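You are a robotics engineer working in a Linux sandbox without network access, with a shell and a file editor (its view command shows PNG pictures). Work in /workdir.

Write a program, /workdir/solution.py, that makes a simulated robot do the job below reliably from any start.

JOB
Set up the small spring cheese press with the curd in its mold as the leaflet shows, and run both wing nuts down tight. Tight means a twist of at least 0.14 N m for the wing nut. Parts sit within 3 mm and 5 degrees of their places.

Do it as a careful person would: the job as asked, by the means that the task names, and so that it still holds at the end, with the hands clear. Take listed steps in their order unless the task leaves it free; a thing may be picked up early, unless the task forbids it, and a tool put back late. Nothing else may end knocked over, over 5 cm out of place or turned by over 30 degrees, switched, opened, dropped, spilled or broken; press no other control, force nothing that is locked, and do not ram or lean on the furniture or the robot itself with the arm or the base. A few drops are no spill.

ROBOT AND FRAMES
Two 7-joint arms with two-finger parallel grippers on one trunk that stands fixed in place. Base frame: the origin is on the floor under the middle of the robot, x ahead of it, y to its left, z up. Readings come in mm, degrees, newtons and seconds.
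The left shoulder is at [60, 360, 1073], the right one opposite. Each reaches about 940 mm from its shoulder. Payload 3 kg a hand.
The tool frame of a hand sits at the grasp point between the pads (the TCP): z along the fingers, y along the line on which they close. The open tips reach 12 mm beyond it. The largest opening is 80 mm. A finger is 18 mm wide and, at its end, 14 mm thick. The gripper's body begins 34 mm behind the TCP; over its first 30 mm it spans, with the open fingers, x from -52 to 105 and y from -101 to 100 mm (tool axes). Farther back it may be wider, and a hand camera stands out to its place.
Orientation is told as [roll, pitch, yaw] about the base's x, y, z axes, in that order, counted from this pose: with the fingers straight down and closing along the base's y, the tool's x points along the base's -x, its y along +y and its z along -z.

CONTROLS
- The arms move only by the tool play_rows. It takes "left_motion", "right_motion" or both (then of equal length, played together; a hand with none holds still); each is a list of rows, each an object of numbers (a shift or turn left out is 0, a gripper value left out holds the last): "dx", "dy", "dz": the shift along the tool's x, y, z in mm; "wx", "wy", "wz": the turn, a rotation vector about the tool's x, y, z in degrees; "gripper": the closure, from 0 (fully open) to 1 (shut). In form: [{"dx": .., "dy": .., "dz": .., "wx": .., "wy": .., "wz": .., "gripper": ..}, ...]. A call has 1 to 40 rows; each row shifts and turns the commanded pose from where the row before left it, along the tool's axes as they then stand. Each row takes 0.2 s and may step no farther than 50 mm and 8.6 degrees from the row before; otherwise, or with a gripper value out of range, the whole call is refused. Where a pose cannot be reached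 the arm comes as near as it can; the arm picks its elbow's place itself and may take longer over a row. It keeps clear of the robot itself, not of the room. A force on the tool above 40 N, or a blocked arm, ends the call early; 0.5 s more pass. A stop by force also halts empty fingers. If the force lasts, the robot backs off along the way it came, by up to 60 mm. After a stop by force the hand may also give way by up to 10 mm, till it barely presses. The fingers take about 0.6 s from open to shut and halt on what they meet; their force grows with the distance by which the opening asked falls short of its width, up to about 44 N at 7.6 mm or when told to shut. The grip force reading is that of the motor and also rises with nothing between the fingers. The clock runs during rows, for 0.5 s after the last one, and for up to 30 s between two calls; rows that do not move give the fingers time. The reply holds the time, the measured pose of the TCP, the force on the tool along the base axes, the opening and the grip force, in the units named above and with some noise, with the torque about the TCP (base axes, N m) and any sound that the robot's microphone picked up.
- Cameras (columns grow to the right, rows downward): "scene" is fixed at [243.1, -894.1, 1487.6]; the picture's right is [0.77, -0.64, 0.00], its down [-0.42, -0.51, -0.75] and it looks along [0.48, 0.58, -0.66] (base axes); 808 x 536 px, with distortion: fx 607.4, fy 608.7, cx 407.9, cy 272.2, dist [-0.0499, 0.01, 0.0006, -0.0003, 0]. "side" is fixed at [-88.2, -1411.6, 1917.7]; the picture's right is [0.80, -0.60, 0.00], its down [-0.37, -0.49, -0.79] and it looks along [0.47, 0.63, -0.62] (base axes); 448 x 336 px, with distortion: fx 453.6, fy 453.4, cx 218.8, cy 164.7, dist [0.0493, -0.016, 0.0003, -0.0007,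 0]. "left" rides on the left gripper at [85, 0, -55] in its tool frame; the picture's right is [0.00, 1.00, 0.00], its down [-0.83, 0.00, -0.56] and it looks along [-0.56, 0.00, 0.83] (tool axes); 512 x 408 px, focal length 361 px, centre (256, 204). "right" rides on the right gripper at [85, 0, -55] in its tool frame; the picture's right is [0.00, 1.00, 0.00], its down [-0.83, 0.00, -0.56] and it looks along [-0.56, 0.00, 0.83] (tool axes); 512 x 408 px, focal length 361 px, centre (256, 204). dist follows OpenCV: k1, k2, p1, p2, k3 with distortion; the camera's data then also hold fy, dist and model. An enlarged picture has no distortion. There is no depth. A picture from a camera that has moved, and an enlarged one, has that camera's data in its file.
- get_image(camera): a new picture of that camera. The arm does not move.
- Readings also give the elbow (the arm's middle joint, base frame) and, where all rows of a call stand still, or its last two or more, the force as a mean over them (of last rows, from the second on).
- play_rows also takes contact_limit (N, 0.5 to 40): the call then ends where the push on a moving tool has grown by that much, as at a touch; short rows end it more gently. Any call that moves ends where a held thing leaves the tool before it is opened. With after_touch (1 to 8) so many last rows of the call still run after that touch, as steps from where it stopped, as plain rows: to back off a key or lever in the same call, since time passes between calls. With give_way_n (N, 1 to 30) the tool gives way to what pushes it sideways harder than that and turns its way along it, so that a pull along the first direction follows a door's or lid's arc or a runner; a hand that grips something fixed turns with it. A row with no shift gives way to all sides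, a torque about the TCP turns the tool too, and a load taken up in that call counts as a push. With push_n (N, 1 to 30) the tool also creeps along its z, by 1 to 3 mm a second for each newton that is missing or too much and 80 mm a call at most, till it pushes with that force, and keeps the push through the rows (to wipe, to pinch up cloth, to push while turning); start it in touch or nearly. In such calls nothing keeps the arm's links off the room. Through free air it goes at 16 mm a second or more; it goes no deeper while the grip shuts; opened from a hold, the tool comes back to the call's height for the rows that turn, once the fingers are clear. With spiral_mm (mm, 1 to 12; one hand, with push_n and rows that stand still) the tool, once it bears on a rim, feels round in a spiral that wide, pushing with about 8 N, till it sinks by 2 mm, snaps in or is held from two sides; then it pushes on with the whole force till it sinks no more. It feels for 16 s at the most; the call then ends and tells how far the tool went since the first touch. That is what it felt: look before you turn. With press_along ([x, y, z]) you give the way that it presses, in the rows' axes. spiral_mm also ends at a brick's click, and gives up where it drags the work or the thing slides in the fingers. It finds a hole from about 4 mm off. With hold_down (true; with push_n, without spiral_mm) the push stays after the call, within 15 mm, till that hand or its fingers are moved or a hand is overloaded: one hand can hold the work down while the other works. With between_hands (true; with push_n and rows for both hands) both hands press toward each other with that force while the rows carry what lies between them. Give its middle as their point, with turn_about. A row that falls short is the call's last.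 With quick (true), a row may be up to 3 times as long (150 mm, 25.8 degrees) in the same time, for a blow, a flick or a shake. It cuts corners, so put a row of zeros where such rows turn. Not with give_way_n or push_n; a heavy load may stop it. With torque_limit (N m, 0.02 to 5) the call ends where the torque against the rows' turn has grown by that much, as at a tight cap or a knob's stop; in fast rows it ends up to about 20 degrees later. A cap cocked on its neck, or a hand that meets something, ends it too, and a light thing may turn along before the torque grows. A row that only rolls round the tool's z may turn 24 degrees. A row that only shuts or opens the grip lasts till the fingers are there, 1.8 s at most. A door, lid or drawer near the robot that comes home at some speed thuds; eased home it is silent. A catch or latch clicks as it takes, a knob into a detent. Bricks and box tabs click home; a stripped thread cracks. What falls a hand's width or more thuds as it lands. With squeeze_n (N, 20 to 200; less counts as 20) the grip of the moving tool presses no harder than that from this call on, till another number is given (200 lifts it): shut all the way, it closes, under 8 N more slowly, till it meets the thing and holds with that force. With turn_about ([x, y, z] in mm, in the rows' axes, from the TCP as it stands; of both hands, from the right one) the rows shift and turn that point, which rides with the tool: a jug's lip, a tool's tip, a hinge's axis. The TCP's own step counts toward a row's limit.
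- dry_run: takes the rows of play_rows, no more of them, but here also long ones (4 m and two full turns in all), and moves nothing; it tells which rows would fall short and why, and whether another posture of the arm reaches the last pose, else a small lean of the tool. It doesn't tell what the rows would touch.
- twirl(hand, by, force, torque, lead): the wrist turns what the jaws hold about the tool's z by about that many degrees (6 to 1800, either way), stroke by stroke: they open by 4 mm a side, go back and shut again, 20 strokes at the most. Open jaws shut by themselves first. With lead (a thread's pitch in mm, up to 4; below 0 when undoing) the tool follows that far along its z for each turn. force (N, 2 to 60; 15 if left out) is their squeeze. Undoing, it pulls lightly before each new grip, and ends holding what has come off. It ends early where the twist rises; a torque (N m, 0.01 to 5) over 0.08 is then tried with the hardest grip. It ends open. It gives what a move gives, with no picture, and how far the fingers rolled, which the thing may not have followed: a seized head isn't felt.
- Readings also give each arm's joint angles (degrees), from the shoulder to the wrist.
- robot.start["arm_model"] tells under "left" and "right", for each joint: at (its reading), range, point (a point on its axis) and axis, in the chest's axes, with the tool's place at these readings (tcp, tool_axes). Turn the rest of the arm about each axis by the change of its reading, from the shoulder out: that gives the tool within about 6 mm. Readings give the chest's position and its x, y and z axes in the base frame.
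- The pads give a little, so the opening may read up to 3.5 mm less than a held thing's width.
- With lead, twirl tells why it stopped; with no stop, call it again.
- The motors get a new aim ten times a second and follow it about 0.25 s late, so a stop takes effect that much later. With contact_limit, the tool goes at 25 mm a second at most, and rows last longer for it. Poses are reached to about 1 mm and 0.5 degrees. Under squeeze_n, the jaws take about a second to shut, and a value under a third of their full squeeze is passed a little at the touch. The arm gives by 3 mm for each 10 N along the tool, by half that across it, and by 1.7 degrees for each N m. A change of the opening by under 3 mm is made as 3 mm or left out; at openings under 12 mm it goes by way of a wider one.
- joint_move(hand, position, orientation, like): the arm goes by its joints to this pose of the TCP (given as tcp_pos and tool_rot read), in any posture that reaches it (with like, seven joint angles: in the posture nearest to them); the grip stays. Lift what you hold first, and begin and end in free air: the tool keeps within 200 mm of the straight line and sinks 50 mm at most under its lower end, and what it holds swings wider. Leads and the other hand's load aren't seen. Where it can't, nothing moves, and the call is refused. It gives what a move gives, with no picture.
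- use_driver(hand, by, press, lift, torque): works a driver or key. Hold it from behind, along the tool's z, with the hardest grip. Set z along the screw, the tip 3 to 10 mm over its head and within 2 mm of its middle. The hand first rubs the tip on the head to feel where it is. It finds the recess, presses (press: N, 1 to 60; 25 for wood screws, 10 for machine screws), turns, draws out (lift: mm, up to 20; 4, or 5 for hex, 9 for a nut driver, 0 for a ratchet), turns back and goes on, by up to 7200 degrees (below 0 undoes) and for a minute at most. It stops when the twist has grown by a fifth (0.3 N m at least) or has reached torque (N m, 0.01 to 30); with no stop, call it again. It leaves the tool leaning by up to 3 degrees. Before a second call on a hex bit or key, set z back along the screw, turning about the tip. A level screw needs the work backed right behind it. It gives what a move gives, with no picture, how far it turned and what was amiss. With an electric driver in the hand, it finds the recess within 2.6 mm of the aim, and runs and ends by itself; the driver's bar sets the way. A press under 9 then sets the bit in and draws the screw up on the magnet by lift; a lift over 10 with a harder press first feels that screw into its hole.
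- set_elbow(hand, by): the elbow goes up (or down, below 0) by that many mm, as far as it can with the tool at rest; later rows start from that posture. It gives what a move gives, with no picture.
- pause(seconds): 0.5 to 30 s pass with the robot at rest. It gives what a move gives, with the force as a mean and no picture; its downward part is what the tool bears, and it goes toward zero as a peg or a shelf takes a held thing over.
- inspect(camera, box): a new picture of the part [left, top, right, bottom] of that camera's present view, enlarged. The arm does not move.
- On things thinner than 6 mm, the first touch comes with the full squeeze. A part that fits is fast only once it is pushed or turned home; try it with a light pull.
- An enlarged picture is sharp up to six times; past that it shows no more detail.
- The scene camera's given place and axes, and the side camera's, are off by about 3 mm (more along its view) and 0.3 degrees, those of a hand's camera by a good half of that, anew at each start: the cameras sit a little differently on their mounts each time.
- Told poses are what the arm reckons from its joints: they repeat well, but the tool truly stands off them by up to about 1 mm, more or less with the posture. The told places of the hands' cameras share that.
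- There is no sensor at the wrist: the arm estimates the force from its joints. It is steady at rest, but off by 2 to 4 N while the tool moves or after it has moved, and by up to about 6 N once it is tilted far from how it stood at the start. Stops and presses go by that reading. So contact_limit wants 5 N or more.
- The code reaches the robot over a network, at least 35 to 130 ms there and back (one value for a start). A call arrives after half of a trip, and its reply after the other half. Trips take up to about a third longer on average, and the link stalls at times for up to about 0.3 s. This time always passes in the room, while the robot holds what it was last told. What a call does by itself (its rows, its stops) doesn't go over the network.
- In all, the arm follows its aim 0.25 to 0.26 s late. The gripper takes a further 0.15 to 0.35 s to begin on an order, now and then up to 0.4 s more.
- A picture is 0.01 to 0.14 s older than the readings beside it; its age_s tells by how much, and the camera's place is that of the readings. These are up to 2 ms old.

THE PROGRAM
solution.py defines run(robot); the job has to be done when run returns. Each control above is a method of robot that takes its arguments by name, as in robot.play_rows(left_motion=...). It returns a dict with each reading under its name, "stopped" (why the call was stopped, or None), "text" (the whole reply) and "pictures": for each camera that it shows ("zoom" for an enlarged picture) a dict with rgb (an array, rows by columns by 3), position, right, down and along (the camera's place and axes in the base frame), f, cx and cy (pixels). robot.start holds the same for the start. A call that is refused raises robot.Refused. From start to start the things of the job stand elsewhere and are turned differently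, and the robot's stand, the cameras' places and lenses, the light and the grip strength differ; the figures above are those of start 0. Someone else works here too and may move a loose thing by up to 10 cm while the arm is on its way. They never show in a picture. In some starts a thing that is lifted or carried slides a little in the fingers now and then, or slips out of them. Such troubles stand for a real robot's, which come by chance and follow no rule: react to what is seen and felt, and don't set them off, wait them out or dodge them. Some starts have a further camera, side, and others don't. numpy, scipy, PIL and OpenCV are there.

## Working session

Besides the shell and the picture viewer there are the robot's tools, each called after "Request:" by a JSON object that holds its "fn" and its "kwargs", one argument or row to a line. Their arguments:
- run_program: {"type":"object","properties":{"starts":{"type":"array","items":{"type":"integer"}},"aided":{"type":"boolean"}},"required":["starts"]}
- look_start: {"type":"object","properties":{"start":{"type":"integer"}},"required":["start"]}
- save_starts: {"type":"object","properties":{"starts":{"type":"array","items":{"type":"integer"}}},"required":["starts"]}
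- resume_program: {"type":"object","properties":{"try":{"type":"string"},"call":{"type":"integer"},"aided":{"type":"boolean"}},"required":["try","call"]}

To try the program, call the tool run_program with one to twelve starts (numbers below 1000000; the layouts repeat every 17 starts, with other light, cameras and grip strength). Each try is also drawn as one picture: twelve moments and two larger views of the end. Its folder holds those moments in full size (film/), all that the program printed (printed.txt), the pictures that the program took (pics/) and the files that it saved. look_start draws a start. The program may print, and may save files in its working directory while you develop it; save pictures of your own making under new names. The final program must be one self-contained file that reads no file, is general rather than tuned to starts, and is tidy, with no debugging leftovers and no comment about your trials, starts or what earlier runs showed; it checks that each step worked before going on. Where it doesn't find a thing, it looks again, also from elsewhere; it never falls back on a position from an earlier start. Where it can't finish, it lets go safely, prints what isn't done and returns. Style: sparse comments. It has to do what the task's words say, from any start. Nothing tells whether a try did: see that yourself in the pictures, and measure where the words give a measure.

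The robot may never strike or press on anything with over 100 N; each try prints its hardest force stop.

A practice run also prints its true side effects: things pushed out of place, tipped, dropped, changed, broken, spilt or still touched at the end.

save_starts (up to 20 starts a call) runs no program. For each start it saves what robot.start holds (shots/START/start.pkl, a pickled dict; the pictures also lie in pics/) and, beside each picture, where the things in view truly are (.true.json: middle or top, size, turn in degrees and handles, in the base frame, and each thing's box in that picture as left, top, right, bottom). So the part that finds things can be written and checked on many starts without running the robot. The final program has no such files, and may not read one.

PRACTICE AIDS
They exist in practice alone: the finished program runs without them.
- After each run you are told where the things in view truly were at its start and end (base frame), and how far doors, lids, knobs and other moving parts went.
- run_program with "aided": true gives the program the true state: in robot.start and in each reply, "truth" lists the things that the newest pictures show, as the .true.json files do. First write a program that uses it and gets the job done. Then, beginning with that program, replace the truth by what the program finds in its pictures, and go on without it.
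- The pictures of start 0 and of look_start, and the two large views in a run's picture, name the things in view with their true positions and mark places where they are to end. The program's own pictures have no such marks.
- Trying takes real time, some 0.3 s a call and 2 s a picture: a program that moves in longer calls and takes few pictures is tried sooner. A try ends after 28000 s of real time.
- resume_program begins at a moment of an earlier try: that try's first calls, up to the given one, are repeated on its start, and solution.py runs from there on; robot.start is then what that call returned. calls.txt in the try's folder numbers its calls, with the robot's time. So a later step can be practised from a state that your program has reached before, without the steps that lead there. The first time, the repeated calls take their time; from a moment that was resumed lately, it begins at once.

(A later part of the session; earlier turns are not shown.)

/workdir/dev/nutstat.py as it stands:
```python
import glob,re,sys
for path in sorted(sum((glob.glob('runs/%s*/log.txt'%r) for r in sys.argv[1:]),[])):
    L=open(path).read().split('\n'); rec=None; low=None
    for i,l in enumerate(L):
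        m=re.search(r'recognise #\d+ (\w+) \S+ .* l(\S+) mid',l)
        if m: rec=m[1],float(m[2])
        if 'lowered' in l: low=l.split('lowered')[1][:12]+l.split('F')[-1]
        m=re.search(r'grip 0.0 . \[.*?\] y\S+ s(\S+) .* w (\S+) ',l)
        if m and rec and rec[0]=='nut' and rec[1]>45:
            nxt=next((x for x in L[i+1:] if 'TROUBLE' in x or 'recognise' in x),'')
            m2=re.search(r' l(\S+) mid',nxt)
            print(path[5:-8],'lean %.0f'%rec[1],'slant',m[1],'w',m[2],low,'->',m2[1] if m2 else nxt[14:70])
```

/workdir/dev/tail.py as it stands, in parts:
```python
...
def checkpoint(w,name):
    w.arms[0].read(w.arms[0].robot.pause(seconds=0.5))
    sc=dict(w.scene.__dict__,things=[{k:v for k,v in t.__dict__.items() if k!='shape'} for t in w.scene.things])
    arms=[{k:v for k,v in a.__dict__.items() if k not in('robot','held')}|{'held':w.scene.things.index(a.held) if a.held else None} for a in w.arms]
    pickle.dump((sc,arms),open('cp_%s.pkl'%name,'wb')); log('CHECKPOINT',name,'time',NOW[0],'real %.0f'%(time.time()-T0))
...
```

Request:
{"fn": "run_program", "kwargs": {
  "starts": [51,57,58,59,60,61]
}}

```text
start 51: the program ran to its end; ended at 358 s after 264 calls; force stops 0; side effects: none; picture: runs/035_start51/film.png
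truly, at the start (base frame, mm): spring press base middle [811.0, -206.0, 825.0], turned -97.0 degrees; whey dish middle [860.0, 162.0, 768.0], turned 178.0 degrees; cheese mold middle [747.0, 55.0, 787.0], turned 94.0 degrees; drained curd middle [839.0, -385.0, 778.0], turned -90.0 degrees; maple follower middle [926.0, -537.0, 761.0], turned 36.0 degrees; walnut pusher middle [839.0, -550.0, 772.0], turned -90.0 degrees; oak crossbar middle [755.0, -465.0, 774.0], turned -90.0 degrees; spring cup middle [643.0, 163.0, 762.0], turned -107.0 degrees; press spring middle [718.0, 171.0, 771.0], turned -9.0 degrees; wide washer middle [675.0, 74.0, 766.0], turned -91.0 degrees; spring cup middle [644.0, -376.0, 762.0], turned 163.0 degrees; press spring middle [627.0, -553.0, 759.0], turned -134.0 degrees; wide washer middle [685.0, -495.0, 766.0], turned -90.0 degrees; wing nut middle [701.0, -33.0, 755.0], turned -156.0 degrees; wing nut middle [654.0, -639.0, 753.0], turned 124.0 degrees; cheese mold board middle [751.0, 103.0, 758.0], turned -91.0 degrees
truly, at the end (base frame, mm): spring press base middle [710.0, -176.0, 825.0], turned -47.0 degrees; whey dish middle [709.0, -176.0, 772.0], turned 163.0 degrees; cheese mold middle [747.0, 55.0, 787.0], turned 94.0 degrees; drained curd middle [839.0, -385.0, 778.0], turned -90.0 degrees; maple follower middle [926.0, -537.0, 761.0], turned 36.0 degrees; walnut pusher middle [839.0, -550.0, 772.0], turned -90.0 degrees; oak crossbar middle [755.0, -465.0, 774.0], turned -90.0 degrees; press spring middle [718.0, 171.0, 771.0], turned -9.0 degrees; wide washer middle [675.0, 74.0, 766.0], turned -91.0 degrees; spring cup middle [644.0, -376.0, 762.0], turned 163.0 degrees; press spring middle [627.0, -553.0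, 759.0], turned -134.0 degrees; wide washer middle [685.0, -495.0, 766.0], turned -90.0 degrees; wing nut middle [675.0, 5.0, 767.0], turned 131.0 degrees; wing nut middle [654.0, -639.0, 753.0], turned 124.0 degrees
e 2176, in checkpoint
    pickle.dump((sc,arms),open('cp_%s.pkl'%name,'wb')); log('CHECKPOINT',name,'time',NOW[0],'real %.0f'%(time.time()-T0))
    ~~~~~~~~~~~^^^^^^^^^^^^^^^^^^^^^^^^^^^^^^^^^^^^^^^
_pickle.PicklingError: Can't pickle <class '<run_path>.Thing'>: import of module '<run_path>' failed

real 451 sim 358 cpu 77 rss 418

start 57: the program ran to its end; ended at 705 s after 544 calls; force stops 0; side effects: none; picture: runs/035_start57/film.png
truly, at the start (base frame, mm): spring press base middle [850.0, -209.0, 825.0], turned 176.0 degrees; whey dish middle [774.0, 211.0, 768.0], turned 153.0 degrees; cheese mold middle [798.0, 50.0, 787.0], turned 133.0 degrees; drained curd middle [839.0, -385.0, 778.0], turned -90.0 degrees; maple follower middle [920.0, -418.0, 761.0], turned -68.0 degrees; walnut pusher middle [819.0, -512.0, 772.0], turned 94.0 degrees; oak crossbar middle [755.0, -465.0, 774.0], turned -90.0 degrees; spring cup middle [627.0, 88.0, 750.0], turned 115.0 degrees; press spring middle [886.0, 164.0, 759.0], turned -50.0 degrees; wide washer middle [685.0, 55.0, 766.0], turned -90.0 degrees; spring cup middle [685.0, -375.0, 762.0], turned -90.0 degrees; press spring middle [714.0, -585.0, 771.0], turned -4.0 degrees; wide washer middle [685.0, -495.0, 766.0], turned -90.0 degrees; wing nut middle [680.0, -233.0, 753.0], turned 170.0 degrees; wing nut middle [622.0, -609.0, 753.0], turned 38.0 degrees; cheese mold board middle [760.0, 85.0, 758.0], turned -90.0 degrees
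truly, at the end (base frame, mm): spring press base middle [702.0, -168.0, 825.0], turned 167.0 degrees; whey dish middle [702.0, -170.0, 772.0], turned 110.0 degrees; cheese mold middle [798.0, 50.0, 787.0], turned 133.0 degrees; drained curd middle [839.0, -385.0, 778.0], turned -90.0 degrees; maple follower middle [920.0, -418.0, 761.0], turned -68.0 degrees; walnut pusher middle [819.0, -512.0, 772.0], turned 94.0 degrees; oak crossbar middle [755.0, -465.0, 774.0], turned -90.0 degrees; spring cup middle [627.0, 88.0, 750.0], turned 115.0 degrees; press spring middle [886.0, 164.0, 759.0], turned -50.0 degrees; wide washer middle [685.0, 55.0, 766.0], turned -90.0 degrees; spring cup middle [664.0, -398.0, 762.0], turned -90.0 degrees; press spring middle [761.0, -612.0, 753.0], turned 39.0 degrees; wide washer middle [685.0, -495.0, 766.0], turned -90.0 degrees; wing nut middle [665.0, -279.0, 755.0], turned -5.0 degrees; wing nut middle [622.0, -609.0, 753.0], turned 38.0 degrees
trying again: the jaws did not close on the nut as they should
trying again: stopped in row 3 (right hand): the held thing left the tool; the commanded pose is now the measured one
trying again: the base is not where it was
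trying again: the base is not where it was
trying again: stopped in row 4 (right hand): the held thing left the tool; the commanded pose is now the measured one
e 2176, in checkpoint
    pickle.dump((sc,arms),open('cp_%s.pkl'%name,'wb')); log('CHECKPOINT',name,'time',NOW[0],'real %.0f'%(time.time()-T0))
    ~~~~~~~~~~~^^^^^^^^^^^^^^^^^^^^^^^^^^^^^^^^^^^^^^^
_pickle.PicklingError: Can't pickle <class '<run_path>.Thing'>: import of module '<run_path>' failed

real 769 sim 705 cpu 97 rss 378

start 58: the program ran to its end; ended at 353 s after 267 calls; force stops 0; side effects: none; picture: runs/035_start58/film.png
truly, at the start (base frame, mm): spring press base middle [734.0, -189.0, 825.0], turned -12.0 degrees; whey dish middle [816.0, 252.0, 765.0], turned -6.0 degrees; cheese mold middle [753.0, 102.0, 787.0], turned -82.0 degrees; drained curd middle [839.0, -335.0, 778.0], turned -90.0 degrees; maple follower middle [913.0, -507.0, 761.0], turned -11.0 degrees; walnut pusher middle [926.0, -419.0, 760.0], turned -30.0 degrees; oak crossbar middle [755.0, -415.0, 774.0], turned -90.0 degrees; spring cup middle [690.0, 193.0, 762.0], turned -87.0 degrees; press spring middle [646.0, 205.0, 771.0], turned -168.0 degrees; wide washer middle [633.0, 126.0, 766.0], turned -82.0 degrees; spring cup middle [658.0, -321.0, 762.0], turned -23.0 degrees; press spring middle [679.0, -523.0, 771.0], turned -158.0 degrees; wide washer middle [685.0, -445.0, 766.0], turned -90.0 degrees; wing nut middle [679.0, 49.0, 765.0], turned 76.0 degrees; wing nut middle [631.0, -444.0, 755.0], turned 3.0 degrees; cheese mold board middle [703.0, 166.0, 758.0], turned -82.0 degrees
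truly, at the end (base frame, mm): spring press base middle [697.0, -94.0, 825.0], turned -49.0 degrees; whey dish middle [695.0, -94.0, 772.0], turned -24.0 degrees; cheese mold middle [753.0, 102.0, 787.0], turned -82.0 degrees; drained curd middle [839.0, -335.0, 778.0], turned -90.0 degrees; maple follower middle [913.0, -507.0, 761.0], turned -11.0 degrees; walnut pusher middle [926.0, -419.0, 760.0], turned -30.0 degrees; oak crossbar middle [755.0, -415.0, 774.0], turned -90.0 degrees; spring cup middle [690.0, 193.0, 762.0], turned -87.0 degrees; press spring middle [646.0, 205.0, 771.0], turned -168.0 degrees; wide washer middle [633.0, 126.0, 766.0], turned -82.0 degrees; spring cup middle [658.0, -321.0, 762.0], turned -23.0 degrees; press spring middle [679.0, -523.0, 771.0], turned -158.0 degrees; wide washer middle [685.0, -445.0, 766.0], turned -90.0 degrees; wing nut middle [642.0, 56.0, 767.0], turned 146.0 degrees; wing nut middle [631.0, -444.0, 755.0], turned 3.0 degrees
e 2176, in checkpoint
    pickle.dump((sc,arms),open('cp_%s.pkl'%name,'wb')); log('CHECKPOINT',name,'time',NOW[0],'real %.0f'%(time.time()-T0))
    ~~~~~~~~~~~^^^^^^^^^^^^^^^^^^^^^^^^^^^^^^^^^^^^^^^
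_pickle.PicklingError: Can't pickle <class '<run_path>.Thing'>: import of module '<run_path>' failed

real 438 sim 353 cpu 69 rss 395

start 59: the program ran to its end; ended at 394 s after 281 calls; force stops 0; side effects: none; picture: runs/035_start59/film.png
truly, at the start (base frame, mm): spring press base middle [797.0, -173.0, 825.0], turned -92.0 degrees; whey dish middle [825.0, 205.0, 768.0], turned -59.0 degrees; cheese mold middle [766.0, 28.0, 787.0], turned 4.0 degrees; drained curd middle [839.0, -385.0, 778.0], turned -90.0 degrees; maple follower middle [915.0, -464.0, 761.0], turned 37.0 degrees; walnut pusher middle [894.0, -553.0, 767.0], turned -155.0 degrees; oak crossbar middle [755.0, -465.0, 774.0], turned -90.0 degrees; spring cup middle [899.0, 88.0, 750.0], turned -163.0 degrees; press spring middle [705.0, 114.0, 771.0], turned 111.0 degrees; wide washer middle [685.0, 55.0, 766.0], turned -90.0 degrees; spring cup middle [702.0, -388.0, 762.0], turned -91.0 degrees; press spring middle [726.0, -615.0, 759.0], turned -118.0 degrees; wide washer middle [685.0, -495.0, 766.0], turned -90.0 degrees; wing nut middle [653.0, -29.0, 765.0], turned 37.0 degrees; wing nut middle [632.0, -618.0, 753.0], turned 27.0 degrees; curd board middle [760.0, -465.0, 758.0], turned -90.0 degrees
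truly, at the end (base frame, mm): spring press base middle [728.0, -168.0, 825.0], turned -52.0 degrees; whey dish middle [728.0, -169.0, 772.0], turned 83.0 degrees; cheese mold middle [766.0, 28.0, 787.0], turned 4.0 degrees; drained curd middle [839.0, -385.0, 778.0], turned -90.0 degrees; maple follower middle [915.0, -464.0, 761.0], turned 37.0 degrees; walnut pusher middle [894.0, -553.0, 767.0], turned -155.0 degrees; oak crossbar middle [755.0, -465.0, 774.0], turned -90.0 degrees; spring cup middle [899.0, 88.0, 750.0], turned -163.0 degrees; press spring middle [705.0, 114.0, 771.0], turned 111.0 degrees; wide washer middle [685.0, 55.0, 766.0], turned -90.0 degrees; spring cup middle [702.0, -388.0, 762.0], turned -91.0 degrees; press spring middle [726.0, -615.0, 759.0], turned -118.0 degrees; wide washer middle [685.0, -495.0, 766.0], turned -90.0 degrees; wing nut middle [652.0, -263.0, 755.0], turned -15.0 degrees; wing nut middle [632.0, -618.0, 753.0], turned 27.0 degrees
e 2176, in checkpoint
    pickle.dump((sc,arms),open('cp_%s.pkl'%name,'wb')); log('CHECKPOINT',name,'time',NOW[0],'real %.0f'%(time.time()-T0))
    ~~~~~~~~~~~^^^^^^^^^^^^^^^^^^^^^^^^^^^^^^^^^^^^^^^
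_pickle.PicklingError: Can't pickle <class '<run_path>.Thing'>: import of module '<run_path>' failed

real 493 sim 394 cpu 74 rss 408

start 60: the program ran to its end; ended at 406 s after 311 calls; force stops 0; side effects: none; picture: runs/035_start60/film.png
truly, at the start (base frame, mm): spring press base middle [829.0, -213.0, 825.0], turned 150.0 degrees; whey dish middle [823.0, 155.0, 768.0], turned -123.0 degrees; cheese mold middle [748.0, 24.0, 787.0], turned 111.0 degrees; drained curd middle [839.0, -385.0, 778.0], turned -90.0 degrees; maple follower middle [904.0, -431.0, 767.0], turned -1.0 degrees; walnut pusher middle [923.0, -539.0, 760.0], turned -24.0 degrees; oak crossbar middle [755.0, -465.0, 774.0], turned -90.0 degrees; spring cup middle [639.0, 206.0, 756.0], turned 96.0 degrees; press spring middle [723.0, 199.0, 771.0], turned 121.0 degrees; wide washer middle [685.0, 55.0, 766.0], turned -90.0 degrees; spring cup middle [645.0, -394.0, 762.0], turned 142.0 degrees; press spring middle [649.0, -629.0, 759.0], turned 172.0 degrees; wide washer middle [685.0, -495.0, 766.0], turned -90.0 degrees; wing nut middle [750.0, -45.0, 765.0], turned 4.0 degrees; wing nut middle [625.0, -561.0, 753.0], turned -61.0 degrees; curd board middle [760.0, -465.0, 758.0], turned -90.0 degrees
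truly, at the end (base frame, mm): spring press base middle [711.0, -183.0, 825.0], turned 163.0 degrees; whey dish middle [711.0, -184.0, 772.0], turned -153.0 degrees; cheese mold middle [748.0, 24.0, 787.0], turned 111.0 degrees; drained curd middle [839.0, -385.0, 778.0], turned -90.0 degrees; maple follower middle [904.0, -431.0, 767.0], turned -1.0 degrees; walnut pusher middle [923.0, -539.0, 760.0], turned -24.0 degrees; oak crossbar middle [755.0, -465.0, 774.0], turned -90.0 degrees; spring cup middle [639.0, 206.0, 756.0], turned 96.0 degrees; press spring middle [723.0, 199.0, 771.0], turned 121.0 degrees; wide washer middle [685.0, 55.0, 766.0], turned -90.0 degrees; spring cup middle [645.0, -394.0, 762.0], turned 142.0 degrees; press spring middle [649.0, -629.0, 759.0], turned 172.0 degrees; wide washer middle [685.0, -495.0, 766.0], turned -90.0 degrees; wing nut middle [655.0, -287.0, 755.0], turned 30.0 degrees; wing nut middle [625.0, -561.0, 753.0], turned -61.0 degrees
trying again: the jaws did not close on the nut as they should
e 2176, in checkpoint
    pickle.dump((sc,arms),open('cp_%s.pkl'%name,'wb')); log('CHECKPOINT',name,'time',NOW[0],'real %.0f'%(time.time()-T0))
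    ~~~~~~~~~~~^^^^^^^^^^^^^^^^^^^^^^^^^^^^^^^^^^^^^^^
_pickle.PicklingError: Can't pickle <class '<run_path>.Thing'>: import of module '<run_path>' failed

real 515 sim 406 cpu 79 rss 372

start 61: the program ran to its end; ended at 448 s after 310 calls; force stops 0; side effects: none; picture: runs/035_start61/film.png
truly, at the start (base frame, mm): spring press base middle [795.0, -231.0, 825.0], turned -164.0 degrees; whey dish middle [799.0, 167.0, 768.0], turned 139.0 degrees; cheese mold middle [800.0, 15.0, 787.0], turned -90.0 degrees; drained curd middle [839.0, -385.0, 778.0], turned -90.0 degrees; maple follower middle [900.0, -562.0, 767.0], turned 10.0 degrees; walnut pusher middle [929.0, -437.0, 760.0], turned -27.0 degrees; oak crossbar middle [755.0, -465.0, 774.0], turned -90.0 degrees; spring cup middle [623.0, 136.0, 750.0], turned 99.0 degrees; press spring middle [896.0, 132.0, 759.0], turned -92.0 degrees; wide washer middle [685.0, 55.0, 766.0], turned -90.0 degrees; spring cup middle [708.0, -374.0, 762.0], turned 18.0 degrees; press spring middle [730.0, -617.0, 759.0], turned 135.0 degrees; wide washer middle [685.0, -495.0, 766.0], turned -90.0 degrees; wing nut middle [685.0, -58.0, 753.0], turned -11.0 degrees; wing nut middle [641.0, -582.0, 765.0], turned -135.0 degrees; curd board middle [760.0, -465.0, 758.0], turned -90.0 degrees
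truly, at the end (base frame, mm): spring press base middle [718.0, -167.0, 825.0], turned 160.0 degrees; whey dish middle [719.0, -169.0, 772.0], turned -178.0 degrees; cheese mold middle [800.0, 15.0, 787.0], turned -90.0 degrees; drained curd middle [839.0, -385.0, 778.0], turned -90.0 degrees; maple follower middle [900.0, -562.0, 767.0], turned 10.0 degrees; walnut pusher middle [929.0, -437.0, 760.0], turned -27.0 degrees; oak crossbar middle [755.0, -465.0, 774.0], turned -90.0 degrees; spring cup middle [623.0, 136.0, 750.0], turned 99.0 degrees; press spring middle [896.0, 132.0, 759.0], turned -92.0 degrees; wide washer middle [685.0, 55.0, 766.0], turned -90.0 degrees; spring cup middle [708.0, -374.0, 762.0], turned 18.0 degrees; press spring middle [730.0, -617.0, 759.0], turned 135.0 degrees; wide washer middle [685.0, -495.0, 766.0], turned -90.0 degrees; wing nut middle [693.0, -7.0, 767.0], turned -64.0 degrees; wing nut middle [641.0, -582.0, 765.0], turned -135.0 degrees
e 2176, in checkpoint
    pickle.dump((sc,arms),open('cp_%s.pkl'%name,'wb')); log('CHECKPOINT',name,'time',NOW[0],'real %.0f'%(time.time()-T0))
    ~~~~~~~~~~~^^^^^^^^^^^^^^^^^^^^^^^^^^^^^^^^^^^^^^^
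_pickle.PicklingError: Can't pickle <class '<run_path>.Thing'>: import of module '<run_path>' failed

real 535 sim 448 cpu 76 rss 397
```

```bash
cd /workdir; sed -i 's/sc=dict(w.scene.__dict__,things=/sc=dict(w.scene.__dict__,reserved=[],things=/' dev/tail.py; awk '/== base/{f=1} f' runs/035_start57/log.txt | grep "==\|recog\|haul\|TROUB\|SHOVE\|STOP\|SEARCH\|SOUND\|grip 0\|lowered" | cut -c1-170 | uniq | head -60; python3 dev/nutstat.py 035
```

```text
  162 == base
  162   haul from cost 37.6 ('[ 850.  -207.4  744.1] y-3 l0.0', '[ 710.8 -167.8  744.1] y-14 l0.0', '1.0') 0.3s
  174   recognise #5 nut 0.69 [ 677.6 -241.5  754.8] y170 l90.7 mid [ 679.4 -231.4  754.7] moved [0.6 0.1 1.2]
  186     lowered True 0.1 over the level F [-0.5 -0.3 -0.2]
  188     grip 0.0 r [ 679.7 -230.1  759.8] y80 s9.1 err [0.1 0.7 0.3] F [0.5, -1.1, -0.6] M -0.15 w 38.1 20.7 q [-5, 43, 16, 108, -5, 26, -68] 
  202     lowered True 1.5 over the level F [-0.6 -1.4  2.2]
  214   recognise #9 nut 0.56 [ 645.7 -278.5  753.6] y30 l90.4 mid [ 650.9 -287.4  753.5] moved [-2.9 -1.3 -0.8]
  214   haul from cost 37.6 ('[ 850.  -207.4  744.1] y-3 l0.0', '[ 700.9 -167.3  744.1] y-14 l0.0', '1.0') 0.2s
  222   recognise #10 nut 0.60 [ 645.6 -278.5  753.3] y30 l90.5 mid [ 650.8 -287.4  753.2] moved [-0.1 -0.  -0.3]
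  234     STOP r [ 653.5 -290.9  761. ] y-60 s26.6 err [ 1.  -1.   3.7] F [-0.9, -1.4, -0.8] M -0.02 w 52.0 0.1 q [2, 43, -1, 102, 31, 52, 38] ["stopped in row 10 (right 
  234     lowered False 4.2 over the level F [-0.9 -1.4 -0.8]
  236     STOP r [ 653.5 -290.9  761. ] y-60 s26.6 err [ 1.  -1.  -0.5] F [-0.8, -1.3, -1.4] M 0.04 w 25.2 1.7 q [2, 43, -1, 102, 31, 52, 38] ['stopped in row 1 (right ha
  236     grip 0.0 r [ 653.5 -290.9  761. ] y-60 s26.6 err [0. 0. 0.] F [-0.8, -1.3, -1.4] M 0.04 w 25.2 1.7 q [2, 43, -1, 102, 31, 52, 38] ['stopped in row 1 (right hand
  237 TROUBLE the jaws did not close on the nut as they should
  243   haul from cost 37.6 ('[ 850.  -207.4  744.1] y-3 l0.0', '[ 700.9 -167.3  744.1] y-14 l0.0', '1.0') 0.3s
  250   recognise #12 nut 0.58 [ 646.2 -265.7  753.2] y66 l90.0 mid [ 655.6 -269.9  753.2] moved [ 4.7 17.4  0.1]
  266   recognise #13 nut 0.67 [ 645.3 -264.5  753.7] y66 l89.4 mid [ 654.7 -268.7  753.8] moved [-0.9  1.2  0.6]
  281     STOP r [ 658.  -269.6  760.3] y156 s21.3 err [0.  0.4 3.4] F [-1.9, -0.1, -0.1] M -0.02 w 52.0 0.1 q [0, 46, 7, 95, 6, 56, -155] ["stopped in row 9 (right hand)
  281     lowered False 3.5 over the level F [-1.9 -0.1 -0.1]
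  283     grip 0.0 r [ 658.  -269.5  760.4] y156 s21.3 err [ 0.   0.5 -0. ] F [-1.6, -0.4, -0.2] M -0.01 w 36.4 20.0 q [0, 46, 7, 95, 6, 56, -155] 
  284     STOP r [ 657.6 -270.3  778.2] y156 s21.6 err [-0.4 -0.3 -7.2] F [-0.5, 0.8, -2.7] M 0.04 w 23.8 0.0 q [0, 44, 7, 96, 6, 58, -154] ['stopped in row 3 (right hand
  284 TROUBLE stopped in row 3 (right hand): the held thing left the tool; the commanded pose is now the measured one
  292 SEARCH nut [ 645.2  -264.68  744.13]
  312   recognise #15 nut 0.67 [ 647.5 -263.1  753.6] y70 l90.2 mid [ 657.1 -266.7  753.6] moved [0.8 1.1 0.5]
  312   haul from cost 37.6 ('[ 850.  -207.4  744.1] y-3 l0.0', '[ 727.5 -147.7  744.1] y-22 l0.0', '1.0') 0.4s
  322   recognise #16 nut 0.67 [ 647.1 -263.4  754. ] y69 l89.3 mid [ 656.8 -266.9  754.1] moved [-0.3 -0.3  0.5]
  333     lowered True 1.0 over the level F [-0.3  0.7  1.7]
  335     grip 0.0 r [ 659.7 -268.2  760. ] y160 s13.3 err [ 0.2 -0.3  0.4] F [-0.3, 0.9, 1.0] M 0.02 w 36.7 20.4 q [0, 43, 8, 102, 0, 46, -153] 
  349     lowered True 0.7 over the level F [2.7 1.9 3.8]
  356   recognise #20 nut 0.57 [ 664.6 -278.5  745. ] y-5 l0.4 mid [ 664.7 -278.5  755.3] moved [-1.6  6.5 -2.9]
  356   haul from cost 37.6 ('[ 850.  -207.4  744.1] y-3 l0.0', '[ 700.9 -167.3  744.1] y-14 l0.0', '1.0') 0.3s
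  365   recognise #21 base 0.63 [ 851.3 -205.4  744.1] y-3 l0.0 mid [ 851.3 -205.4  823.4] moved [ 1.3  2.  -0. ]
  370   recognise #22 base 0.62 [ 852.1 -205.6  744.1] y-3 l0.0 mid [ 852.1 -205.6  823.4] moved [ 0.8 -0.3  0. ]
  383     lowered True 0.4 over the level F [ 0.7  1.5 -1.4]
  384     grip 0.0 r [ 777.3 -200.9  893.7] y72 s4.0 err [-0.5  0.1 -0.4] F [-1.3, 0.6, -0.8] M 0.13 w 7.1 42.0 q [13, 46, 0, 75, -3, 60, -57] 
  398   recognise #23 base 0.63 [ 702.7 -166.5  744.1] y-13 l0.0 mid [ 702.7 -166.5  823.4] moved [-0.9 -1.5 -0. ]
  398   haul from cost 1.0 False 0.0s
  399 == dish
  422 TROUBLE the base is not where it was
  428 SEARCH base [ 702.65 -166.46  744.13]
  476 TROUBLE the base is not where it was
  481 SEARCH base [ 701.7  -166.83  744.13]
  542   recognise #30 dish 0.61 [775.  213.5 755.7] y0 l0.1 mid [775.  213.5 766.7] moved [2.1 1.3 0.4]
  552     lowered True 0.4 over the level F [0.1 0.2 1.4]
  553     grip 0.0 l [741.7 246.7 780.1] y45 s3.9 err [0.7 0.1 0.6] F [0.3, 0.6, 1.7] M 0.17 w 3.7 42.2 q [17, 47, -8, 93, 5, 37, 52] 
  570     lowered True 0.1 over the level F [-0.3 -0.4  1.2]
  577   recognise #34 dish 0.59 [725.9   3.2 755.5] y-45 l0.3 mid [726.    3.2 766.5] moved [-0.4  0.7  0.4]
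  597   recognise #37 dish 0.69 [724.4   2.2 757.7] y-45 l0.3 mid [724.4   2.2 768.7] moved [-1.6 -1.   2.2]
  608     lowered True -0.4 over the level F [ 0.3  0.5 -0.9]
  609     grip 0.0 r [737.  -42.5 782.4] y15 s4.0 err [ 1.2 -0.   0.3] F [0.5, 0.6, -0.7] M 0.03 w 3.7 42.2 q [12, 62, 19, 64, -19, 59, 18] 
  610     STOP r [736.7 -42.4 807.7] y15 s4.0 err [0.9 0.1 0.6] F [-0.1, 0.0, -0.2] M -0.02 w 0.0 28.7 q [12, 60, 19, 66, -19, 60, 18] ['stopped in row 4 (right hand): th
  610 TROUBLE stopped in row 4 (right hand): the held thing left the tool; the commanded pose is now the measured one
  617 SEARCH dish [723.6    2.82 754.44]
  667   recognise #41 dish 0.69 [725.6  -1.6 758. ] y-0 l0.1 mid [725.5  -1.6 769. ] moved [0.2 0.1 1.7]
  676     lowered True -0.1 over the level F [0.6 1.9 0.4]
  678     grip 0.0 r [712.5 -46.6 782.1] y-15 s4.2 err [-1.2 -1.1 -0.4] F [0.2, 1.7, 0.5] M -0.09 w 2.0 41.8 q [19, 52, 8, 84, -14, 41, 49] 
  690     lowered True 0.2 over the level F [ 0.4  0.4 -0.6]
    log('==',n); f(w); checkpoint(w,n)
035_start51 lean 80 slant 0.3 w 0.0 None -> 89.9
035_start51 lean 89 slant 9.4 w 36.6  True 1.7 ov [-1.4  1.4  4.7] -> 0.8
035_start57 lean 91 slant 9.1 w 38.1  True 0.1 ov [-0.5 -0.3 -0.2] -> 90.4
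035_start57 lean 90 slant 26.6 w 25.2  False 4.2 o [-0.9 -1.4 -0.8] -> the jaws did not close on the nut as they should
035_start57 lean 89 slant 21.3 w 36.4  False 3.5 o [-1.9 -0.1 -0.1] -> stopped in row 3 (right hand): the held thing left the t
035_start57 lean 89 slant 13.3 w 36.7  True 1.0 ov [-0.3  0.7  1.7] -> 0.4
035_start58 lean 91 slant 9.1 w 36.7  True 1.8 ov [-0.6  0.6  2.9] -> 91.0
035_start58 lean 91 slant 5.1 w 36.7  True -0.7 o [-1.   0.2  1.4] -> 90.7
035_start58 lean 89 slant 9.2 w 36.7  False 2.0 o [-0.3 -1.3  3.2] -> 1.1
035_start59 lean 90 slant 0.1 w 13.8  True -0.3 o [ 0.9 -0.9  2.4] -> 90.2
035_start59 lean 90 slant 10.2 w 36.8  False 2.0 o [ 1.6 -0.5  1.7] -> 0.5
035_start60 lean 90 slant 17.9 w 36.6  True 0.1 ov [-1.4 -0.5  0.5] -> 89.6
035_start60 lean 90 slant 29.7 w 3.1  False 2.1 o [-2.   0.3  5.4] -> the jaws did not close on the nut as they should
035_start61 lean 90 slant 0.2 w 0.0 None -> 124.6
035_start61 lean 125 slant 8.8 w 38.0  True 0.1 ov [-2.   0.1 -0.1] -> 90.5
035_start61 lean 89 slant 53.1 w 36.7  True 1.9 ov [0.4 0.7 4.2] -> 0.8
```

```bash
cd /workdir; ls; ls runs | tail -20; wc src/*.py; cat dev/run_all.py; cat dev/mk.sh
```

```text
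__pycache__
data
dev
pics
runs
shots
solution.py
src
start0
030_start39
030_start41
030_start46
030_start47
030_start50
031_start50
032_start50
033_start50
034_start51
034_start52
034_start53
034_start54
034_start55
034_start56
035_start51
035_start57
035_start58
035_start59
035_start60
035_start61
   243   1097   8690 src/a_geom.py
    88    755   5512 src/b_parts.py
   158    917   7374 src/c_fit.py
   251   1471  12235 src/d_arm.py
   302   1872  15321 src/e_find.py
   306   2434  19189 src/f_plan.py
   205   1197  10367 src/g_look.py
   292   1782  15409 src/h_work.py
   212   1048   9661 src/i_job.py
  2057  12573 103758 total
def run(robot):
    flow(Assembler(robot))
# usage: sh dev/mk.sh [extra files...] ; stdin is appended
cat /workdir/src/[a-y]_*.py /workdir/dev/tail.py "$@" - > /workdir/solution.py; python3 -m py_compile /workdir/solution.py
```

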